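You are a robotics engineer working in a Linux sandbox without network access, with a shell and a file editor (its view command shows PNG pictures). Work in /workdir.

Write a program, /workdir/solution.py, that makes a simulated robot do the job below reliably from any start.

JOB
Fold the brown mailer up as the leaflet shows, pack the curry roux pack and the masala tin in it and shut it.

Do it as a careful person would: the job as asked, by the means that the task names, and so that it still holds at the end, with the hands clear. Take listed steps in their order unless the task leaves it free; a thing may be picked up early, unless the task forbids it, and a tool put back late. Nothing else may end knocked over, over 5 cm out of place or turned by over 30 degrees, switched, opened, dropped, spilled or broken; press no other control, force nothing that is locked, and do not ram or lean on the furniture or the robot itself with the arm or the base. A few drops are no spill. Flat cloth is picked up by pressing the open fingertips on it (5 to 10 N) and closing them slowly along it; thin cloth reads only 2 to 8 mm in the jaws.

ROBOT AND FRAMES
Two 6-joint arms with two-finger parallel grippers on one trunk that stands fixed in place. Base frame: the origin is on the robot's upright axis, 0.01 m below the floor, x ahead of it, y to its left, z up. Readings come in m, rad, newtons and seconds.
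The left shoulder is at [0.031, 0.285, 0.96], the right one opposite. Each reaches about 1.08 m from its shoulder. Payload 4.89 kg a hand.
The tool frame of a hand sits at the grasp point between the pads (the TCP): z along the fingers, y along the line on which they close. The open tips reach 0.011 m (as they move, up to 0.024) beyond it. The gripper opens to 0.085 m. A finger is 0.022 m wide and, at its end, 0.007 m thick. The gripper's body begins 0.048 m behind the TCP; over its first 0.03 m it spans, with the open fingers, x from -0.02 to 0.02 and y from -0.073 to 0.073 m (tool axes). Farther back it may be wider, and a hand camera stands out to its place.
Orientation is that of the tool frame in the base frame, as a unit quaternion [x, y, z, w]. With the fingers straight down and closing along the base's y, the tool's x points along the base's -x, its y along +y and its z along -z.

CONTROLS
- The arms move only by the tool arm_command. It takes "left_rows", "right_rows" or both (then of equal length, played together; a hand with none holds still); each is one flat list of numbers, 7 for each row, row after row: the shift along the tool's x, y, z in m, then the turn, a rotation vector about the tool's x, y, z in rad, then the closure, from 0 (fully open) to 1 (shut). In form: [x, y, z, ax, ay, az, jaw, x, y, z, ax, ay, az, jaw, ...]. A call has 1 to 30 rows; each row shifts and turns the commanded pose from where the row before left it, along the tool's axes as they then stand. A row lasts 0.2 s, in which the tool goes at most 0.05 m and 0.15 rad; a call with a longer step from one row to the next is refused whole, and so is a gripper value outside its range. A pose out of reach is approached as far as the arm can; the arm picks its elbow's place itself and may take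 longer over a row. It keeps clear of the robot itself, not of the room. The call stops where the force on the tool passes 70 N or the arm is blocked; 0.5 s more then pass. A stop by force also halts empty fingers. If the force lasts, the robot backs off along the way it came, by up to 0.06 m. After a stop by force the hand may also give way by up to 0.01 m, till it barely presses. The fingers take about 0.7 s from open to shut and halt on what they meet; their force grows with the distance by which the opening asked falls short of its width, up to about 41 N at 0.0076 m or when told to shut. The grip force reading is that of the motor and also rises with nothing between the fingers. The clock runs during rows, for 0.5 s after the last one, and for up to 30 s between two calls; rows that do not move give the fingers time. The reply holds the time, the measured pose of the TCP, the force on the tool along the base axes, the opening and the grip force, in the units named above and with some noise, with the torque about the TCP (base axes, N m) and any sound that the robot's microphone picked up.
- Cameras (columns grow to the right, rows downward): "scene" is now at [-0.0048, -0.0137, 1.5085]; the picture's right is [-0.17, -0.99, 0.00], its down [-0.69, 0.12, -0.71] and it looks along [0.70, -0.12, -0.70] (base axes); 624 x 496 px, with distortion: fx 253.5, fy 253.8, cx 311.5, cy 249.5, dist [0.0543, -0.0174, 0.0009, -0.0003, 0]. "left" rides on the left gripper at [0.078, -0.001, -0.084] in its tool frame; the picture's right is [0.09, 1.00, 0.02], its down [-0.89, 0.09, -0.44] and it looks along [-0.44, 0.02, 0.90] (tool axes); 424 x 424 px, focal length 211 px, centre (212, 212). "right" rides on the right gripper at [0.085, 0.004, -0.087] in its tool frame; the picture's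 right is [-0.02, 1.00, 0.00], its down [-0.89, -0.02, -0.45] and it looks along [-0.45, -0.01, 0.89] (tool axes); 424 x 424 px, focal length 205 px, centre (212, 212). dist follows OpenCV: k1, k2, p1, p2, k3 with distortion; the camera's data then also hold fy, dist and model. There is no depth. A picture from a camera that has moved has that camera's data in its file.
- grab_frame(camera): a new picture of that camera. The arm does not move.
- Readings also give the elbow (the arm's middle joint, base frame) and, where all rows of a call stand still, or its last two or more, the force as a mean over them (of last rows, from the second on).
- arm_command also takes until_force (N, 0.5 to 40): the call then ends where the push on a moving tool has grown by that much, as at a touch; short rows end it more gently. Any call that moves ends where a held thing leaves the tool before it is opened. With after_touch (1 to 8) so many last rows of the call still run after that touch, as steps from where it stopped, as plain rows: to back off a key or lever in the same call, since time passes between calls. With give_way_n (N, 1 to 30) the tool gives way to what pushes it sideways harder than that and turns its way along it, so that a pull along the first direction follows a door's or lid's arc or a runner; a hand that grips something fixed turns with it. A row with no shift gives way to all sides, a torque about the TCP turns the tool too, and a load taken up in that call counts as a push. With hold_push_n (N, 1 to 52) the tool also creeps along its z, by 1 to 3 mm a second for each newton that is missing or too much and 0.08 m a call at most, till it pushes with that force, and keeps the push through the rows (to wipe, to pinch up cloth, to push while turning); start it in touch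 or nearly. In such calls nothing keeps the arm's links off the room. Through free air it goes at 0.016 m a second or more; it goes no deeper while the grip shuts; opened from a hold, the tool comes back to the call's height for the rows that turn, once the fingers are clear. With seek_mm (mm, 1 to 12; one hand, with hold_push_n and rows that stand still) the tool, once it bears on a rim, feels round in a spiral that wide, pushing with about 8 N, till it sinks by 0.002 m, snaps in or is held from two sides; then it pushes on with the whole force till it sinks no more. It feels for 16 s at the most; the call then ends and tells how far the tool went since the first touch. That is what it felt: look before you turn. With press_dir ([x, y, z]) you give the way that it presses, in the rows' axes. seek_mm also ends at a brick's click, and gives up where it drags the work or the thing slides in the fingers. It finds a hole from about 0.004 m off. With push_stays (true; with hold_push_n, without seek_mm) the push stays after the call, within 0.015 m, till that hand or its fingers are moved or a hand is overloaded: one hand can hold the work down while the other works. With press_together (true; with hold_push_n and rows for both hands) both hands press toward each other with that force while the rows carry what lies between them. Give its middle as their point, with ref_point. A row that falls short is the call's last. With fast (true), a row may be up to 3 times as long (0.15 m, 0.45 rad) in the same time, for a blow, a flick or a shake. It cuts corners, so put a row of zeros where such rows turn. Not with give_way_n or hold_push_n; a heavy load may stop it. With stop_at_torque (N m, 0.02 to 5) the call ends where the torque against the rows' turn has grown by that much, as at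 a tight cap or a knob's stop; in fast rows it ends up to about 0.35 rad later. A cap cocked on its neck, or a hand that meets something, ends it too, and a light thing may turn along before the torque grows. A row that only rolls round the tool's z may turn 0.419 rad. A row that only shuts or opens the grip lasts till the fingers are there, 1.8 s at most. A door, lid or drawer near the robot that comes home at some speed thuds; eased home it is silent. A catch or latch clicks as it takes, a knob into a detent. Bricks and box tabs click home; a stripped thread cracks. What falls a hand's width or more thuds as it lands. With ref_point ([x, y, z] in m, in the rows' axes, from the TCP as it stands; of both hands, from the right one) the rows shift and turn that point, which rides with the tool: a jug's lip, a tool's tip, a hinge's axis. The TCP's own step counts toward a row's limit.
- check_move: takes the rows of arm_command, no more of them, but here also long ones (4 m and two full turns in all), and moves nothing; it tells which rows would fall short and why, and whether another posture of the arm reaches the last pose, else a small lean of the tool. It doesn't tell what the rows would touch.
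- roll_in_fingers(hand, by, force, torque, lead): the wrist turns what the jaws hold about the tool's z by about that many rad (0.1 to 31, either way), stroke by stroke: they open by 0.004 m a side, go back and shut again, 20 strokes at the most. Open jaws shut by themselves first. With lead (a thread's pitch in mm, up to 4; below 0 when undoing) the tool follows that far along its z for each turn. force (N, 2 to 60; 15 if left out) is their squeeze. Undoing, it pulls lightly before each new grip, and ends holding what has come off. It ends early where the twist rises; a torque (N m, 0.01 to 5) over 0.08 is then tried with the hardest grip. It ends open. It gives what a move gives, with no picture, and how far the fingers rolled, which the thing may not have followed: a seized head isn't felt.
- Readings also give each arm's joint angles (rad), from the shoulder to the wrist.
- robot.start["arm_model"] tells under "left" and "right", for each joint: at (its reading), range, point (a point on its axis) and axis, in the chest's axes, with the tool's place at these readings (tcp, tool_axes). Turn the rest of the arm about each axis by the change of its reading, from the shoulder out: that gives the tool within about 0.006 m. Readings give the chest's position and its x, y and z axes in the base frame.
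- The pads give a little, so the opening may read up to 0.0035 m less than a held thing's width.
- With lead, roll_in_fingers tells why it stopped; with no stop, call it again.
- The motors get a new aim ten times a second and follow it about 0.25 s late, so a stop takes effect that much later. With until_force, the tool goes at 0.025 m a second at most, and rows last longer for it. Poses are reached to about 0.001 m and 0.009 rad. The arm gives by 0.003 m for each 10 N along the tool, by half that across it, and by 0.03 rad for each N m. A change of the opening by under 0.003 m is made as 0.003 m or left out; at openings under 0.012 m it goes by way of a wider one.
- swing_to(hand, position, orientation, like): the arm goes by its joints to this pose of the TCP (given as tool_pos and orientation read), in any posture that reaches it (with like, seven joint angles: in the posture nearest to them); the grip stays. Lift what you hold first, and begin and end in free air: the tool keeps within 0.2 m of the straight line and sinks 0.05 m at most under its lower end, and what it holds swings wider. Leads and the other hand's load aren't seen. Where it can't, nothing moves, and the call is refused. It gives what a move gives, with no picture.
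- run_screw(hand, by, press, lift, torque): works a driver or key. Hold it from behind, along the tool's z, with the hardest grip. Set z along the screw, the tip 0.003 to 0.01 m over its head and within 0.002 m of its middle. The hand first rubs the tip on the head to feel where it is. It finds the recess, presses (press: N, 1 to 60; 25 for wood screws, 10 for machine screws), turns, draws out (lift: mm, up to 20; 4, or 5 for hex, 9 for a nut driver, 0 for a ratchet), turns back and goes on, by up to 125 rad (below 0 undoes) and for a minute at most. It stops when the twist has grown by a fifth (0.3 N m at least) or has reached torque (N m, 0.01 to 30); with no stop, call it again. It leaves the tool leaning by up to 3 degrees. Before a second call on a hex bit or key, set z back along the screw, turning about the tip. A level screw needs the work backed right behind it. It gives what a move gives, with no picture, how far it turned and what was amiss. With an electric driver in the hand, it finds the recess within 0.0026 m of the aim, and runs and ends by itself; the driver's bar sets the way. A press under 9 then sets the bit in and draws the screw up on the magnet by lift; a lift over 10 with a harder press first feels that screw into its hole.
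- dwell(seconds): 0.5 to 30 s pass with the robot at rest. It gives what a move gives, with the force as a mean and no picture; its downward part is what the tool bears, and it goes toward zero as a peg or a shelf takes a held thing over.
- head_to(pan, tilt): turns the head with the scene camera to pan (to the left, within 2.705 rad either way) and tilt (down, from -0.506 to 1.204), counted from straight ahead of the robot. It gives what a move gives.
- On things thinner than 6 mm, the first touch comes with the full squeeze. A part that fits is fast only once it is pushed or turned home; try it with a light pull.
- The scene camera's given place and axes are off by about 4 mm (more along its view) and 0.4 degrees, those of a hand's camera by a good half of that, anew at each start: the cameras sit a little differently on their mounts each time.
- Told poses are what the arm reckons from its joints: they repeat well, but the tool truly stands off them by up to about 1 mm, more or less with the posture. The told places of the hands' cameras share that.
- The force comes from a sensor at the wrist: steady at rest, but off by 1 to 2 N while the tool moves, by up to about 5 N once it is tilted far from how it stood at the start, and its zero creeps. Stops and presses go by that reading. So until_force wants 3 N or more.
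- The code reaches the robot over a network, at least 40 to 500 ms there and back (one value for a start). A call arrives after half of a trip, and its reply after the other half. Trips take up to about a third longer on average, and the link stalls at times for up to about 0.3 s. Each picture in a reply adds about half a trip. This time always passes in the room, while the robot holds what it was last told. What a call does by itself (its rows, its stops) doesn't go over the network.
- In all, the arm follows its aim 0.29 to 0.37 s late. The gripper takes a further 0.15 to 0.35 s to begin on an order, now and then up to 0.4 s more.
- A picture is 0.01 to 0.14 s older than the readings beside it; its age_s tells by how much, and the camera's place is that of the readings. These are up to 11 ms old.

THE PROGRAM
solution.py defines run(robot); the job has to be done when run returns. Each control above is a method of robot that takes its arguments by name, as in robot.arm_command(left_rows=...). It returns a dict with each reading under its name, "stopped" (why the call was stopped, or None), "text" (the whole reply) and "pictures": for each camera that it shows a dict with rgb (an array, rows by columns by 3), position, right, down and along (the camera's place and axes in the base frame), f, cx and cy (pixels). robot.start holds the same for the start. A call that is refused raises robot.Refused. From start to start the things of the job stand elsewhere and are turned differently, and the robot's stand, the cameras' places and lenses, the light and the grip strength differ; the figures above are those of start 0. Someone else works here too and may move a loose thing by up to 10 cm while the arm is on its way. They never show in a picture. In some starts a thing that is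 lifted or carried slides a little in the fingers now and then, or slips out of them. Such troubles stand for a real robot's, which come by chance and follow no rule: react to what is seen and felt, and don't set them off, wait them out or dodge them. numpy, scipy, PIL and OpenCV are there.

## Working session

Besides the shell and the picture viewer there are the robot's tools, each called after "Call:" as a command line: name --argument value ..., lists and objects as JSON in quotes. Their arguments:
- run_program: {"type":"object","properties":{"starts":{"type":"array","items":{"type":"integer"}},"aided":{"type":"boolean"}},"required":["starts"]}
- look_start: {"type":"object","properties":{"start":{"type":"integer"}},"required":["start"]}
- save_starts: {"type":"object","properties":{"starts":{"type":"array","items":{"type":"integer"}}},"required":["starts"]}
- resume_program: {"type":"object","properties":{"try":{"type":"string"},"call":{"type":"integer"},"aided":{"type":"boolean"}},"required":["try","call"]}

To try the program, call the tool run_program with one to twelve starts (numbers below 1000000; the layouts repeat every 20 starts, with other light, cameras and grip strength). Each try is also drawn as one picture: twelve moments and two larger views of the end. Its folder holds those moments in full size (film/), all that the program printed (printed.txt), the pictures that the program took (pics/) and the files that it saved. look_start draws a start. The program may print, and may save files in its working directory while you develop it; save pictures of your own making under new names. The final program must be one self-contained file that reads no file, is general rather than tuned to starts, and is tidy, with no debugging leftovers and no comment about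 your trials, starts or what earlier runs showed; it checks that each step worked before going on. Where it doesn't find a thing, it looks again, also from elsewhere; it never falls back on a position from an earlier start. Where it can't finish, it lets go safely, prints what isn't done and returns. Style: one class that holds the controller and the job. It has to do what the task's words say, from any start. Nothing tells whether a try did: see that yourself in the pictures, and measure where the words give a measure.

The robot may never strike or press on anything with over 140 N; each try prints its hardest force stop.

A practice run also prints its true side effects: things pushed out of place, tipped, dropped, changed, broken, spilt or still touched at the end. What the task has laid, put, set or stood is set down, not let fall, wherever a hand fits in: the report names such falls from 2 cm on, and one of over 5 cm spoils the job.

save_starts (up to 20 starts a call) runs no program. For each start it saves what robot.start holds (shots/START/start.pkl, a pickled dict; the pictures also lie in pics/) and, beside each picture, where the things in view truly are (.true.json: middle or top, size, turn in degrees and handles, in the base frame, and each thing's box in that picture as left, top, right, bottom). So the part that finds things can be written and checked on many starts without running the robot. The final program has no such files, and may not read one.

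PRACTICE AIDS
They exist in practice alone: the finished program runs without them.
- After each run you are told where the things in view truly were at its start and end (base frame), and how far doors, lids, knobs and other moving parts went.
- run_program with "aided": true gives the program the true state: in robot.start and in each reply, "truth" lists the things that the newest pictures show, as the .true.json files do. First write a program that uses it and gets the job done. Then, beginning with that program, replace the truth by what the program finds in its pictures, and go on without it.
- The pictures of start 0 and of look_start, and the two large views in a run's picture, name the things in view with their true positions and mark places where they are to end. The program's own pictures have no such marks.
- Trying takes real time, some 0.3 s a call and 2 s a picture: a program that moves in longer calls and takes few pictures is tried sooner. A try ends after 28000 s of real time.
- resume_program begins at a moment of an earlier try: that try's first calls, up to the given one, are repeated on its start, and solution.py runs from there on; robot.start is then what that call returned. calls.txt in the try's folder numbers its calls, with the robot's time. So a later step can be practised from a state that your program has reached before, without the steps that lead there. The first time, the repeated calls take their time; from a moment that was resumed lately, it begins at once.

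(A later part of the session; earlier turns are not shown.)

View /workdir/pics/a.png

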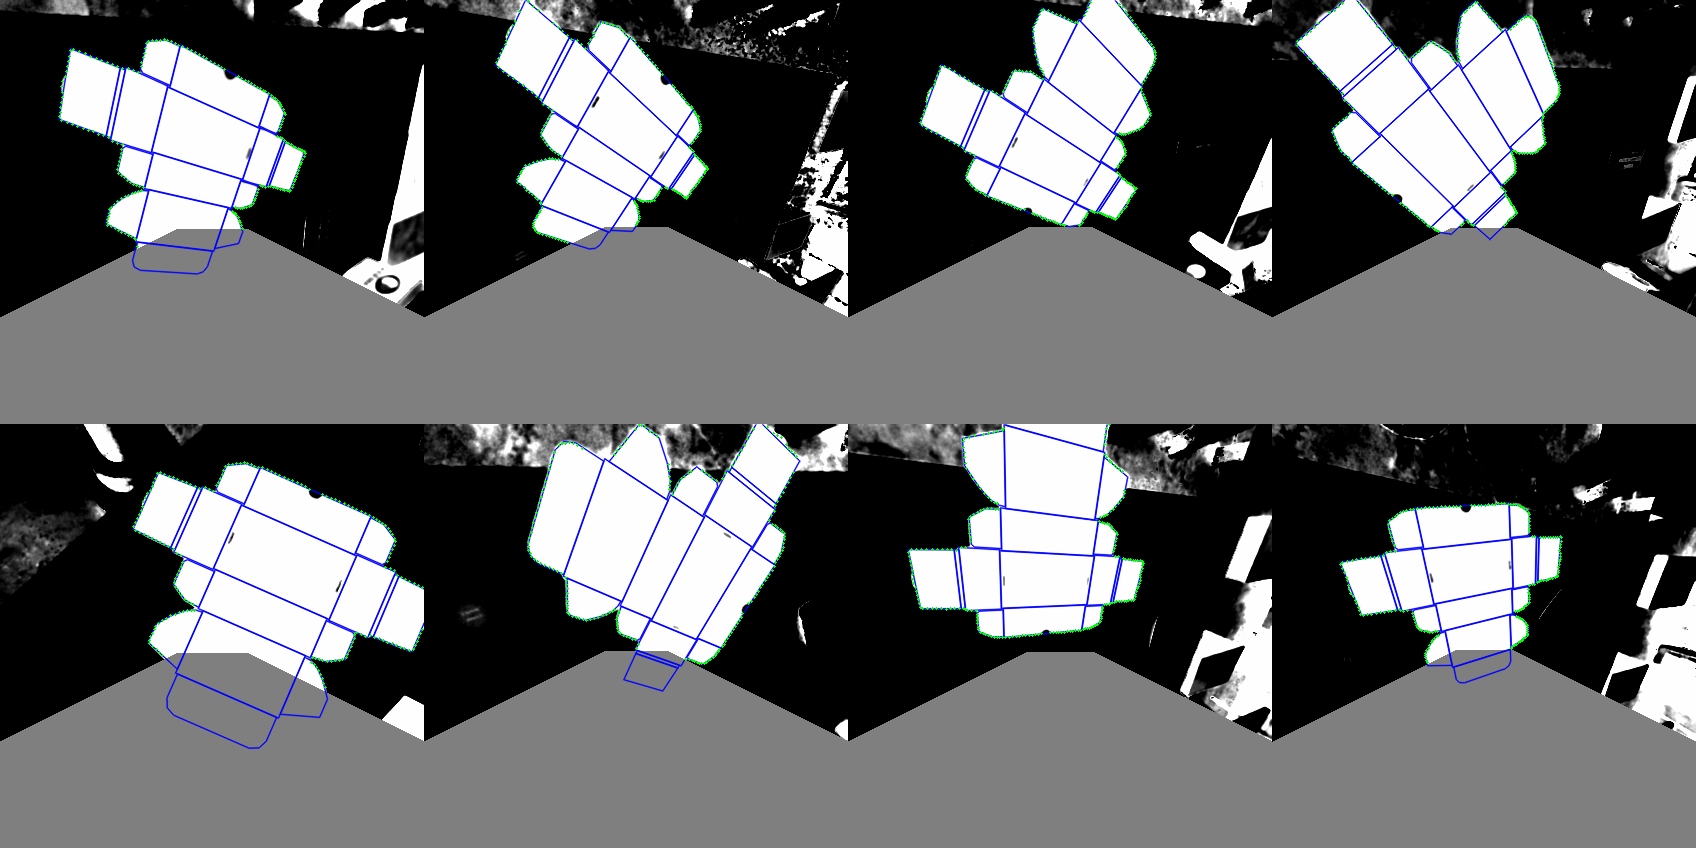

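```bash
cd /workdir && wc -l dev/*.py && cat dev/p_0head.py dev/p_0model.py
```

```text
   25 dev/base0.py
   74 dev/base1.py
    8 dev/build.py
    9 dev/c.py
   36 dev/g1.py
   12 dev/g2.py
   22 dev/geo.py
   65 dev/harness.py
   12 dev/k.py
    9 dev/ls.py
  186 dev/mock.py
   13 dev/mont.py
  104 dev/p_0head.py
  176 dev/p_0model.py
  114 dev/p_1ctl.py
   67 dev/p_2see.py
  264 dev/p_3fold.py
  141 dev/p_4pack.py
    3 dev/p_9tail.py
   12 dev/sim.py
   14 dev/top.py
   25 dev/vis.py
 1391 total
"""Fold a roll-end mailer, pack a roux pack and a tin in it, and shut it.

Lengths are in mm and angles in degrees.  Work is planned in the mailer's
frame: U along its length, V toward its lid, W up, origin on the table under the
middle of its floor.
"""
from collections import namedtuple

import cv2
import numpy as np
from scipy.optimize import least_squares
from scipy.spatial.transform import Rotation

U, V, W = np.eye(3)
HANDS = ("left", "right")
SIDE = {"left": 1, "right": -1}
SHOULDER = {hand: 60 * U + 420 * SIDE[hand] * V for hand in HANDS}
OTHER = {"left": "right", "right": "left"}

CARD = 3.0
WALL_V, EAR_U, SIDE_U, WING_U = 51.6, 89.9, 93.2, 82.0
HEIGHT, RIM, INNER, LID, TUCK = 63.0, 6.8, 61.5, 99.6, 57.0
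MIDDLE = 40 * V
LID_HINGE = WALL_V * V + (HEIGHT + CARD / 2) * W
REACH, CLEAR, BITE = 920.0, 270.0, 9.0
PACK, TIN = "curry roux pack", "masala tin"

SIZES, THICK = {PACK: (115, 54), TIN: (56, 56)}, 18.0
MOUNT_ERROR = {camera: share * np.array((4, 4, 6, 0.4, 0.4, 0.4))
               for camera, share in (("scene", 1), ("left", 0.55), ("right", 0.55))}

Thing = namedtuple("Thing", "top along length width")
Panel = namedtuple("Panel", "parent pivot axis corners marks outward")
View = namedtuple("View", "camera rgb position axes focal centre dist tints")


class Trouble(Exception):
    """A step did not come out as it should."""


def sin(angle):
    return np.sin(np.radians(angle))


def cos(angle):
    return np.cos(np.radians(angle))


def vec(*values):
    return np.array(values, float)


def unit(v):
    return np.asarray(v, float) / np.linalg.norm(v)


def heading(v):
    return np.degrees(np.arctan2(v[1], v[0]))


def wrap(angle, period=360):
    return (angle + period / 2) % period - period / 2


def turn(axis, angle):
    return Rotation.from_rotvec(unit(axis) * np.radians(angle)).as_matrix()


def tool(camera, *leans):
    """Fingers down with the camera toward `camera`, then each (way, angle) leans the wrist that way."""
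    x = unit(camera)
    axes = np.c_[x, np.cross(-W, x), -W]
    for way, angle in leans:
        axes = turn(np.cross(W, way), angle) @ axes
    return axes


def stretch(hand, points):
    """How far out, seen from above, points of the base frame are for this arm."""
    return np.linalg.norm((points - SHOULDER[hand])[..., :2], axis=-1)


def reach(gap):
    """How far the fingertips stand beyond the TCP at this opening."""
    return np.sqrt(57.5 ** 2 - (gap / 2 - 5.5) ** 2) - 33.5


def tips(point, axes, gap=0.0, at=(0, 0)):
    """The waypoint that puts the place `at` (tool x, y) of the fingertips' end on `point`."""
    return point - axes @ vec(*at, reach(gap)), axes, gap


def against(point, normal, axes, gap=0.0):
    """The waypoint at which the fingertips just meet the face that has this point and normal."""
    half = np.abs(normal @ axes)[:2] @ (11, gap / 2 + 6)
    return tips(point + half * normal, axes, gap)


def swung(hinge, flat, up, angle, radius):
    """Point and normal of a flap's outer face, folded by `angle` from `flat` toward `up`."""
    normal = flat * sin(angle) - up * cos(angle)
    return hinge + radius * (flat * cos(angle) + up * sin(angle)) + CARD / 2 * normal, normal


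def panel(parent, outline):
    """A panel of the flat blank; the first two corners of its outline lie on its crease."""
    corners = np.c_[outline, np.full(len(outline), CARD / 2)]
    marks, outward = [], []
    for a, b in zip(corners, np.roll(corners, -1, 0)):
        count, normal = 1 + int(np.linalg.norm(b - a) / 7), unit(np.cross(b - a, W))
        marks += [a + (b - a) * (k + 0.5) / count for k in range(count)]
        outward += [normal * np.sign(normal @ (a - corners.mean(0)))] * count
    return Panel(parent, corners[0], np.cross(W, outward[0]), corners, np.array(marks), np.array(outward))


def blank():
    """The mailer's panels, parents first; those that come in pairs are named with the sign of their U."""
    def mirrored(*half):
        return [(-half[0][0], half[0][1]), *half, *[(-u, v) for u, v in half[:0:-1]]]

    def strip(side, start, width, wide, narrow):
        return vec((start, -wide), (start, wide), (start + width, narrow), (start + width, -narrow)) * (side, 1)

    lid = WALL_V + HEIGHT
    tuck = lid + LID
    panels = {"floor": panel(None, mirrored((SIDE_U, -WALL_V), (SIDE_U, WALL_V))),
              "front": panel("floor", mirrored((EAR_U, -WALL_V), (EAR_U, -lid))),
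              "back": panel("floor", mirrored((EAR_U, WALL_V), (EAR_U, lid))),
              "lid": panel("back", mirrored((WING_U, lid), (WING_U, tuck))),
              "tuck": panel("lid", mirrored((79, tuck), (79, 252), (73, 265), (60, tuck + TUCK)))}
    ear = vec((EAR_U, 112.6), (EAR_U, 55), (133, 55), (137, 59), (137, 97), (112, 111))
    wing = vec((WING_U, 208), (WING_U, 117), (92, 118), (105, 124), (120, 138), (137, 160), (137, 189))
    for side in (1, -1):
        panels["front ear", side] = panel("front", ear * (side, -1))
        panels["back ear", side] = panel("back", ear * (side, 1))
        panels["outer", side] = panel("floor", strip(side, SIDE_U, HEIGHT, 53, 53))
        panels["rim", side] = panel(("outer", side), strip(side, SIDE_U + HEIGHT, RIM, 49, 49))
        panels["inner", side] = panel(("rim", side), strip(side, SIDE_U + HEIGHT + RIM, INNER, 49, 46))
        panels["wing", side] = panel("lid", wing * (side, 1))
    return panels


PANELS = blank()


def posed(origin, axes, angles):
    """Each panel's turn and shift from the flat blank into the base frame."""
    poses = {None: (axes, origin)}
    for name, part in PANELS.items():
        swing, shift = poses[part.parent]
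        folded = swing @ turn(part.axis, angles[name]) if angles[name] else swing
        poses[name] = folded, shift + (swing - folded) @ part.pivot
    return poses


def project(view, points):
    """The pixels at which a camera sees points of the base frame."""
    local = (points - view.position) @ view.axes
    depth = np.maximum(local[..., 2], 0.3 * np.linalg.norm(local, axis=-1))
    x, y = local[..., 0] / depth, local[..., 1] / depth
    k1, k2, p1, p2, k3 = view.dist
    r = np.minimum(x * x + y * y, 3)
    gain = 1 + r * (k1 + r * (k2 + r * k3)) + 2 * (p1 * y + p2 * x)
    return np.stack([x * gain + p2 * r, y * gain + p1 * r], -1) * view.focal + view.centre


def sample(image, pixels):
    """The image's values at a grid of pixels, and 0 outside it."""
    return cv2.remap(image, pixels.astype(np.float32), None, cv2.INTER_LINEAR)


def grid(centre, half, cell):
    """A level square of points round a centre."""
    steps = cell * np.arange(-(half // cell), half // cell + 1)
    return centre + steps[:, None, None] * U + steps[None, :, None] * V


def remounted(view, error):
    """The view with its camera shifted and turned along its own axes."""
    return view._replace(position=view.position + view.axes @ error[:3],
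                         axes=view.axes @ Rotation.from_rotvec(error[3:], degrees=True).as_matrix())


def table_grey(view, centre):
    """The colour that the bare table has in a view, scaled to a mean of 1."""
    colours = sample(view.rgb, project(view, grid(centre, 400, 10)[25:55])).reshape(-1, 3)
    colours = colours[colours.min(1) > 0.35 * np.percentile(colours[colours.min(1) > 0], 75)]
    cast = np.ptp(np.log(colours), axis=1)
    grey = np.median(colours[cast <= np.percentile(cast, 10) + 0.12], axis=0)
    return grey / grey.mean()


def tinted(view, grey):
    """The view in balanced colours, with a map from -1 to 1 for the card and each thing; 0 behind the fingers."""
    rgb = view.rgb / grey
    logs = np.log(rgb)
    red, yellow = logs[..., 0] - logs[..., 1], logs[..., 1] - logs[..., 2]
    tests = {"card": [(red + yellow - 0.31) / 0.11, (red - 0.02) / 0.04, (yellow - red + 0.14) / 0.06],
             PACK: [(red - 1.5 * yellow - 0.18) / 0.1, (red - 0.25) / 0.1],
             TIN: [(-red - 0.14) / 0.1, (yellow - 0.14) / 0.1]}
    x, y = np.moveaxis((np.indices(red.shape[::-1]).T - view.centre) / view.focal, -1, 0)
    clear = (view.camera == "scene") | (y < 0.07 + 0.5 * np.maximum(0, abs(x) - 0.15))
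    tints = {name: np.clip(np.min(test, axis=0), -1, 1) * (clear | (name != "card")) for name, test in tests.items()}
    return view._replace(rgb=rgb, tints=tints)


def silhouette(poses, shape, to_pixels):
    """The mask that the mailer covers in an image."""
    mask = np.zeros(shape, np.uint8)
    for name, part in PANELS.items():
        swing, shift = poses[name]
        slab = np.r_[part.corners - CARD / 2 * W, part.corners + CARD / 2 * W]
        hull = cv2.convexHull(np.int32(16 * to_pixels(slab @ swing.T + shift)))
        cv2.fillConvexPoly(mask, hull, 1, shift=4)
    return mask


def cover(views, poses):
    """How well the mailer in these poses covers the card, and only the card, in the views."""
    return sum(view.tints["card"][silhouette(poses, view.rgb.shape[:2], lambda p: project(view, p)) > 0].sum()
               for view in views)


def outline(view, poses, radius):
    """Pair points of the mailer's silhouette with the card's edges found within `radius` pixels of them.

    Returns the points on the blank by panel, and each one's outward direction and found place in the picture.
    """
    mask = silhouette(poses, view.rgb.shape[:2], lambda p: project(view, p)).astype(np.float32)
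    warmth = view.rgb @ np.float32((0.5, 0.5, -1))
    steps = np.arange(-radius - 2.5, radius + 2.6, 0.5)
    marks, normals, found = {}, [], []
    for name, part in PANELS.items():
        swing, shift = poses[name]

        def seen(offset):
            return project(view, (part.marks + offset) @ swing.T + shift)

        normal = (seen(np.cross(part.outward, W)) - seen(0))[:, ::-1] * (1, -1)
        normal /= np.linalg.norm(normal, axis=1, keepdims=True) + 1e-9
        normal *= np.sign(((seen(part.outward) - seen(0)) * normal).sum(1, keepdims=True))
        face = CARD / 2 * W * np.sign(((seen(W) - seen(0)) * normal).sum(1, keepdims=True))
        across = seen(face)[:, None] + steps[:, None] * normal[:, None]
        covered, card, warm = (sample(image, across) for image in (mask, view.tints["card"], warmth))
        drop = warm[:, 3:-5] - warm[:, 5:-3]
        likely = (card[:, :-10] > 0) & (card[:, 10:] < 0.5) & (card[:, 10:] != 0)
        peaks = likely * (drop[:, 1:-1] > drop[:, :-2]) * (drop[:, 1:-1] >= drop[:, 2:]) * drop[:, 1:-1]
        rows = np.flatnonzero((peaks.max(1) > 1) & (covered[:, len(steps) // 2 + 4] < 0.1))
        best = (peaks[rows] / (1 + (steps[5:-5] / radius) ** 2)).argmax(1)
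        before, peak, after = (drop[rows, best + k] for k in range(3))
        fine = 0.25 * (before - after) / (before - 2 * peak + after)
        marks[name] = (part.marks + face)[rows]
        normals.append(normal[rows])
        found.append(across[rows, best + 5] + fine[:, None] * normal[rows])
    return marks, np.vstack(normals), np.vstack(found)


def misses(view, poses, marks, normals, found):
    """By how many pixels the silhouette's points lie outside the edges found for them."""
    points = np.vstack([part @ poses[name][0].T + poses[name][1] for name, part in marks.items()])
    return ((project(view, points) - found) * normals).sum(1)


def spotted(view, name, centre, half):
    """The things of about the right colour and size that lie on the level of `centre`, each with its misfit."""
    points = grid(centre, half, 1.5)
    masks = [np.uint8(sample(view.tints[name], project(view, points + height * W)) > 0) for height in (3, THICK)]
    for mask in masks:
        joined = cv2.morphologyEx(mask, cv2.MORPH_CLOSE, np.ones((5, 5), np.uint8))
        for contour in cv2.findContours(joined, cv2.RETR_EXTERNAL, cv2.CHAIN_APPROX_SIMPLE)[0]:
            cv2.fillConvexPoly(mask, cv2.convexHull(contour), 1)
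    for contour in cv2.findContours(masks[0] & masks[1], cv2.RETR_EXTERNAL, cv2.CHAIN_APPROX_SIMPLE)[0]:
        middle, sides, angle = cv2.minAreaRect(np.float32(points[contour[:, 0, 1], contour[:, 0, 0], :2]))
        along = turn(W, angle + 90 * (sides[1] > sides[0])) @ U
        thing = Thing(vec(*middle, centre[2] + THICK), along, max(sides), min(sides))
        misfit = np.abs(vec(thing.length, thing.width) / SIZES[name] - 1).max()
        if misfit < 0.35:
            yield misfit, thing
```

```bash
cd /workdir && cat dev/p_1ctl.py dev/p_2see.py dev/p_9tail.py dev/harness.py dev/build.py
```

```text
class Packer:
    """The controller of both arms and the job."""

    def __init__(self, robot):
        self.robot = robot
        self.state = robot.start
        self.origin, self.axes = np.zeros(3), np.eye(3)
        self.gap = {hand: min(85.0, self.opening(hand)) for hand in HANDS}
        self.aim = {hand: self.measured(hand) for hand in HANDS}
        self.heard = ""
        self.pressing = set()
        self.flat = True
        self.angles = dict.fromkeys(PANELS, 0.0)
        self.mounts, self.greys = dict.fromkeys(MOUNT_ERROR, np.zeros(6)), {}
        self.holder, self.across = None, 45

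    # ------------------------------------------------------------------ arms

    def measured(self, hand):
        """The TCP's position and axes in the base frame."""
        return (1000 * np.array(self.state[hand + "_tool_pos"]),
                Rotation.from_quat(self.state[hand + "_orientation"]).as_matrix())

    def local(self, point, axes):
        return (point - self.origin) @ self.axes, self.axes.T @ axes

    def place(self, hand):
        return self.local(*self.measured(hand))[0]

    def aimed(self, hand):
        """The hand's last waypoint: position, axes and opening."""
        return (*self.local(*self.aim[hand]), self.gap[hand])

    def force(self, hand):
        return np.array(self.state[hand + "_contact_force"]) @ self.axes

    def opening(self, hand):
        return 1000 * self.state[hand + "_opening"]

    def move(self, paths, step=40.0, **options):
        """Take hands through waypoints (position, axes, opening); False if the robot stopped early."""
        tracks = {hand: [self.aimed(hand)] for hand in paths}
        for k in range(max(map(len, paths.values()))):
            legs = {}
            for hand, path in paths.items():
                (p0, r0, g0), (p1, r1, g1) = tracks[hand][-1], path[min(k, len(path) - 1)]
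                legs[hand] = p0, r0, g0, p1 - p0, Rotation.from_matrix(r0.T @ r1).as_rotvec(), g1 - g0
            count = 1 + int(max(max(np.linalg.norm(leg[3]) / step, np.linalg.norm(leg[4]) / 0.145)
                                for leg in legs.values()))
            for hand, (p0, r0, g0, shift, swing, widen) in legs.items():
                tracks[hand] += [(p0 + t * shift, r0 @ Rotation.from_rotvec(t * swing).as_matrix(), g0 + t * widen)
                                 for t in np.arange(1, count + 1) / count]
        for first in range(0, len(tracks[hand]) - 1, 30):
            parts = {hand: track[first:first + 31] for hand, track in tracks.items()}
            rows = {hand + "_rows": [float(x) for (p0, r0, _), (p1, r1, gap) in zip(part, part[1:])
                                     for x in (*(p1 - p0) @ r0 / 1000, *Rotation.from_matrix(r0.T @ r1).as_rotvec(),
                                               np.clip(1 - gap / 85, 0, 1))]
                    for hand, part in parts.items()}
            self.state = self.robot.arm_command(**rows, **options)
            self.heard += self.state["text"]
            short = self.state["stopped"] or "out of reach" in self.state["text"]
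            for hand, part in parts.items():
                point, axes, self.gap[hand] = part[-1]
                self.aim[hand] = self.origin + self.axes @ point, self.axes @ axes
                if short or "hold_push_n" in options:
                    self.aim[hand] = self.measured(hand)
            if short:
                return False
        return True

    def go(self, hand, *path, **options):
        return self.move({hand: path}, **options)

    def shifted(self, hand, shift, gap=None):
        point, axes, now = self.aimed(hand)
        return point + shift, axes, now if gap is None else gap

    def feel(self, hand):
        """The force on a hand at rest."""
        self.go(hand, *[self.aimed(hand)] * 3)
        return self.force(hand)

    def press(self, hand, newtons):
        """Bear down on what lies just under the fingertips, and keep that up."""
        down = (-self.aim[hand][1][2]).tolist()
        self.go(hand, *[self.aimed(hand)] * 9, hold_push_n=newtons, push_stays=True, press_dir=down)
        self.pressing.add(hand)

    def wait(self, seconds):
        self.state = self.robot.dwell(seconds=seconds)
        self.heard += self.state["text"]

    def travel(self, goals, height=120.0):
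        """Take hands through free air to waypoints: up to a clear height, across, and down."""
        bearing = self.pressing & set(goals)
        if bearing:
            self.move({hand: [self.shifted(hand, 30 * W)] * 2 for hand in bearing}, step=12)
            self.aim.update({hand: self.measured(hand) for hand in bearing})
            self.pressing -= bearing
        paths = {}
        for hand, (point, axes, gap) in goals.items():
            rise, drop = max(0.0, height - self.aimed(hand)[0][2]), max(0.0, height - point[2])
            start = self.shifted(hand, rise * W)
            first, last = (wrap(heading(self.axes @ r[:, 0]) - 180 + 20 * SIDE[hand]) for r in (start[1], axes))
            halfway = (start[0] + point + drop * W) / 2, turn(W, (last - first) / 2) @ start[1], gap
            paths[hand] = [start, halfway, (point + drop * W, axes, gap),
                           (point + min(drop, 10) * W, axes, gap), goals[hand], goals[hand]]
        self.move(paths)
        self.aim.update({hand: self.measured(hand) for hand in goals})
        astray = {hand: [goal] for hand, goal in goals.items() if np.linalg.norm(self.place(hand) - goal[0]) > 1}
        if astray:
            self.note("astray", {hand: self.place(hand) - goals[hand][0] for hand in astray})
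            self.move(astray)


    # ---------------------------------------------------------------- seeing

    def grab(self, *cameras):
        """New views from these cameras."""
        views = []
        for camera in cameras:
            shot = self.robot.grab_frame(camera=camera)["pictures"][camera]
            view = View(camera, cv2.GaussianBlur(np.float32(shot["rgb"]), (0, 0), 0.7) + 4,
                        1000 * vec(*shot["position"]), np.c_[shot["right"], shot["down"], shot["along"]],
                        vec(shot["f"], shot.get("fy", shot["f"])), vec(shot["cx"], shot["cy"]),
                        shot.get("dist", np.zeros(5)), None)
            grey = self.greys[camera] if camera in self.greys else table_grey(view, self.origin)
            views.append(tinted(remounted(view, self.mounts[camera]), grey))
        return views

    def search(self, views, radius, turns):
        """The origin and axes near the known ones at which the mailer fits best, and how much better that is."""
        cell, half, best, known = 4, 340, (-np.inf,), 0
        cards = [sample(view.tints["card"], project(view, grid(self.origin, half + radius, cell))) for view in views]
        for angle in turns:
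            axes = turn(W, angle) @ self.axes
            poses, scores = posed(self.origin, axes, self.angles), 0
            for view, card in zip(views, cards):
                def cast(points):
                    rays = points - view.position
                    ground = view.position + rays * (self.origin - view.position)[2] / np.minimum(rays[:, 2:], -20)
                    return (ground - self.origin + half)[:, 1::-1] / cell

                mask = np.float32(silhouette(poses, (2 * half // cell + 1,) * 2, cast))
                scores += cv2.matchTemplate(card, 2 * mask - cv2.dilate(mask, np.ones((9, 9))), cv2.TM_CCORR)
            place = grid(self.origin, radius, cell)[np.unravel_index(scores.argmax(), scores.shape)]
            best = max(best, (scores.max(), place, axes), key=lambda fit: fit[0])
            known = scores[radius // cell, radius // cell] if angle == 0 else known
        return *best[1:], best[0] - known

    def refine(self, views, creases=(), height=0.0, mounts=()):
        """Fit the mailer's pose to its edges, and with it some creases, the table's height and cameras' mounts.

        Returns how many points of its silhouette then lie on an edge.
        """
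        spread = vec(30, 30, height, 10, *[15] * len(creases), *[s for name in mounts for s in MOUNT_ERROR[name]])

        def state(scaled):
            change = scaled * spread
            angles = {**self.angles, **{name: self.angles[name] + d for name, d in zip(creases, change[4:])}}
            errors = dict(zip(mounts, change[4 + len(creases):].reshape(-1, 6)))
            return (self.origin + change[:3], turn(W, change[3]) @ self.axes, angles), errors

        def scene(scaled):
            mailer, errors = state(scaled)
            poses = posed(*mailer)
            return [(remounted(view, errors[view.camera]) if view.camera in errors else view, poses) for view in views]

        def residuals(scaled):
            return np.concatenate([misses(*pair, *edges) for pair, edges in zip(scene(scaled), found)])

        scaled = np.zeros(len(spread))
        for radius in (7, 4, 2.5, 2.5):
            found = [outline(*pair, radius) for pair in scene(scaled)]
            for _ in range(2):
                weights = 1 / np.hypot(1, residuals(scaled) / (radius / 5))
                scaled = least_squares(lambda x: np.r_[weights * residuals(x), x], scaled, method="lm", ftol=0.01).x
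        (self.origin, self.axes, self.angles), errors = state(scaled)
        for name, error in errors.items():
            self.mounts[name] = self.mounts[name] + error
        return np.count_nonzero(np.abs(residuals(scaled)) < 1)

def run(robot):
    Packer(robot).run()

np.set_printoptions(precision=1, suppress=True, linewidth=200)
SHORT={'front wall':'F','back wall':'B','left front ear':'lfe','right front ear':'rfe','left back ear':'lbe','right back ear':'rbe','left outer wall':'LO','left wall top':'LT','left inner wall':'LI','right outer wall':'RO','right wall top':'RT','right inner wall':'RI','lid':'lid','left lid wing':'lw','right lid wing':'rw','tuck flap':'tuck'}
class Dev(Packer):
    quiet=False
    def __init__(s,robot):
        s.mock=type(robot).__name__=='Mock'; s.f=None if s.mock else open('log.txt','w'); s.n=0; s.seen={}
        if 'left_tool_pos' not in robot.start: robot.start.update(robot.dwell(seconds=.5))
        super().__init__(robot); s.az=20; s.el=30
    def note(s,*a):
        if not s.quiet: print('   ',*a,file=s.f,flush=True)
    def move(s,paths,**k):
        ok=super().move(paths,**k)
        extra=[l[:110] for l in s.state['text'].split('\n') if l and not l.startswith(('t:','left_','right_','chest','head','left joints','right joints','stops so far')) and 'as much as was asked' not in l]
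        if extra: s.note('t',s.state['t'],'TEXT',extra)
        return ok
    def truth(s,cams=('left','right')):
        T={}; s.last_pics={}
        for c in cams:
            got=s.robot.grab_frame(camera=c); s.last_pics.update(got['pictures'])
            for t in got.get('truth',[]): T[t['name'].replace('brown mailer ','')]=t
        return T
    def check(s,tag,cams=('left','right'),snap=True):
        T=s.T=s.truth(cams); m=T.get('brown mailer'); s.Tt=s.state['t']
        if s.quiet: s.robot.report(); return
        if not s.mock:
            import pickle; s.n+=1; tag=f'{s.n} {tag}'
            pickle.dump(dict(tag=tag,pics=s.last_pics,truth=T,state={k:v for k,v in s.state.items() if k not in('pictures','truth')},origin=s.origin,axes=s.axes),open(f'chk_{s.n:03d}.pkl','wb'))
        ch=' '.join(f"{v}={T[k]['now']:.0f}" for k,v in SHORT.items() if k in T and abs(T[k]['now']-s.seen.get(k,0))>.9)
        s.seen.update({k:T[k]['now'] for k in SHORT if k in T and abs(T[k]['now']-s.seen.get(k,0))>.9})
        print(f"[{s.state['t']}] {tag}:",ch,'|',*([(np.array(m['centre'])*1000-s.origin)@s.axes,'yaw',round(wrap(m['yaw']-heading(s.axes[:,0]))),'tilt',m['tilt']] if m else []),'Fl',s.force('left'),'Fr',s.force('right'),'gaps %.1f %.1f'%(s.opening('left'),s.opening('right')),file=s.f,flush=True)
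        if s.mock:
            print('       ',s.robot.report())
            if snap: s.robot.snap(tag,s.az,s.el)
    def true_locate(s,*a,**k):
        T=s.T if getattr(s,'Tt',None)==s.state['t'] else s.truth()
        if 'brown mailer' not in T: T.update(s.truth(('scene',)))
        P={'brown mailer':(0,0),'front wall':(0,-51.6),'back wall':(0,51.6),'left outer wall':(-93.2,0),'right outer wall':(93.2,0)}
        for n,sg in(('left',-1),('right',1)):
            if n+' outer wall' in T: P[n+' wall top']=((93.2+63*cos(T[n+' outer wall']['now']))*sg,0)
        P={k:v for k,v in P.items() if k in T}
        if len(P)<3:
            s.note('LITTLE TRUTH')
            if 'brown mailer' in T:
                m=T['brown mailer']; s.origin=vec(m['centre'][0]*1000,m['centre'][1]*1000,s.origin[2] or m['foot_top_z'][0]*1000); s.axes=turn(W,m['yaw'])
            return
        a=np.array([complex(*P[k]) for k in P]); b=np.array([complex(*T[k].get('pivot',T[k]['centre'])[:2])*1000 for k in P])
        z=np.sum((b-b.mean())*np.conj(a-a.mean())); z/=abs(z); c=b.mean()-z*a.mean()
        s.origin=np.array([c.real,c.imag,s.origin[2] or T['brown mailer']['foot_top_z'][0]*1000]); s.axes=turn(W,np.degrees(np.angle(z)))
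    def item(s,name,hand):
        p,R=s.local(*s.measured(hand)); t=s.T.get(name)
        s.note('tips',p+R[:,2]*reach(s.opening(hand)),*([name,(1000*np.array(t['centre'])-s.origin)@s.axes,wrap(t['yaw']-heading(s.axes[:,0]),180),t.get('tilt')] if t else []))
    def true_find(s,name,hand):
        t=s.truth((hand,)).get(name) or s.truth(('scene',))[name]
        return Thing(1000*(t['centre']+t['size'][2]/2*W),turn(W,t['yaw'])@U,1000*t['size'][1])
class Aided(Dev):
    locate=Dev.true_locate; find=Dev.true_find
    def setup(s):
        s.locate(); s.note('frame',s.origin,heading(s.axes[:,0]))
        E={753:((572,670),(622,-520)),781:((620,550),(640,-630)),859:((700,590),(680,-600)),882:((700,530),(605,-650))}
        a,b=[vec(*p,0) for p in E[min(E,key=lambda k:abs(k-s.origin[0]))]]; n=unit(np.cross(a-b,W)); s.edge=(a+(b-a)*a[1]/(a-b)[1],n)
        s.spot=s.edge[0]+90*n+0*V
    def resume(s,z=735.,**gaps):
        s.origin=z*W; s.locate(); s.flat=False; s.edge=(s.origin-125*U,U); s.spot=s.edge[0]+90*U; s.note('frame',s.origin,heading(s.axes[:,0]))
        for h in HANDS: s.gap[h]=gaps.get(h,0. if s.opening(h)<10 else s.gap[h])
"""build.py final | build.py Class 'code using s'"""
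import sys,glob
def parts(): return ''.join(open(f).read() for f in sorted(glob.glob('/workdir/dev/p_*.py')))
if __name__=='__main__':
    src=parts()
    if sys.argv[1]!='final':
        src+=open('/workdir/dev/harness.py').read()+f'\ndef run(robot):\n    s={sys.argv[1]}(robot)\n'+''.join('    '+l+'\n' for l in sys.argv[2].split('\n'))
    compile(src,'solution.py','exec'); open('/workdir/solution.py','w').write(src)
```

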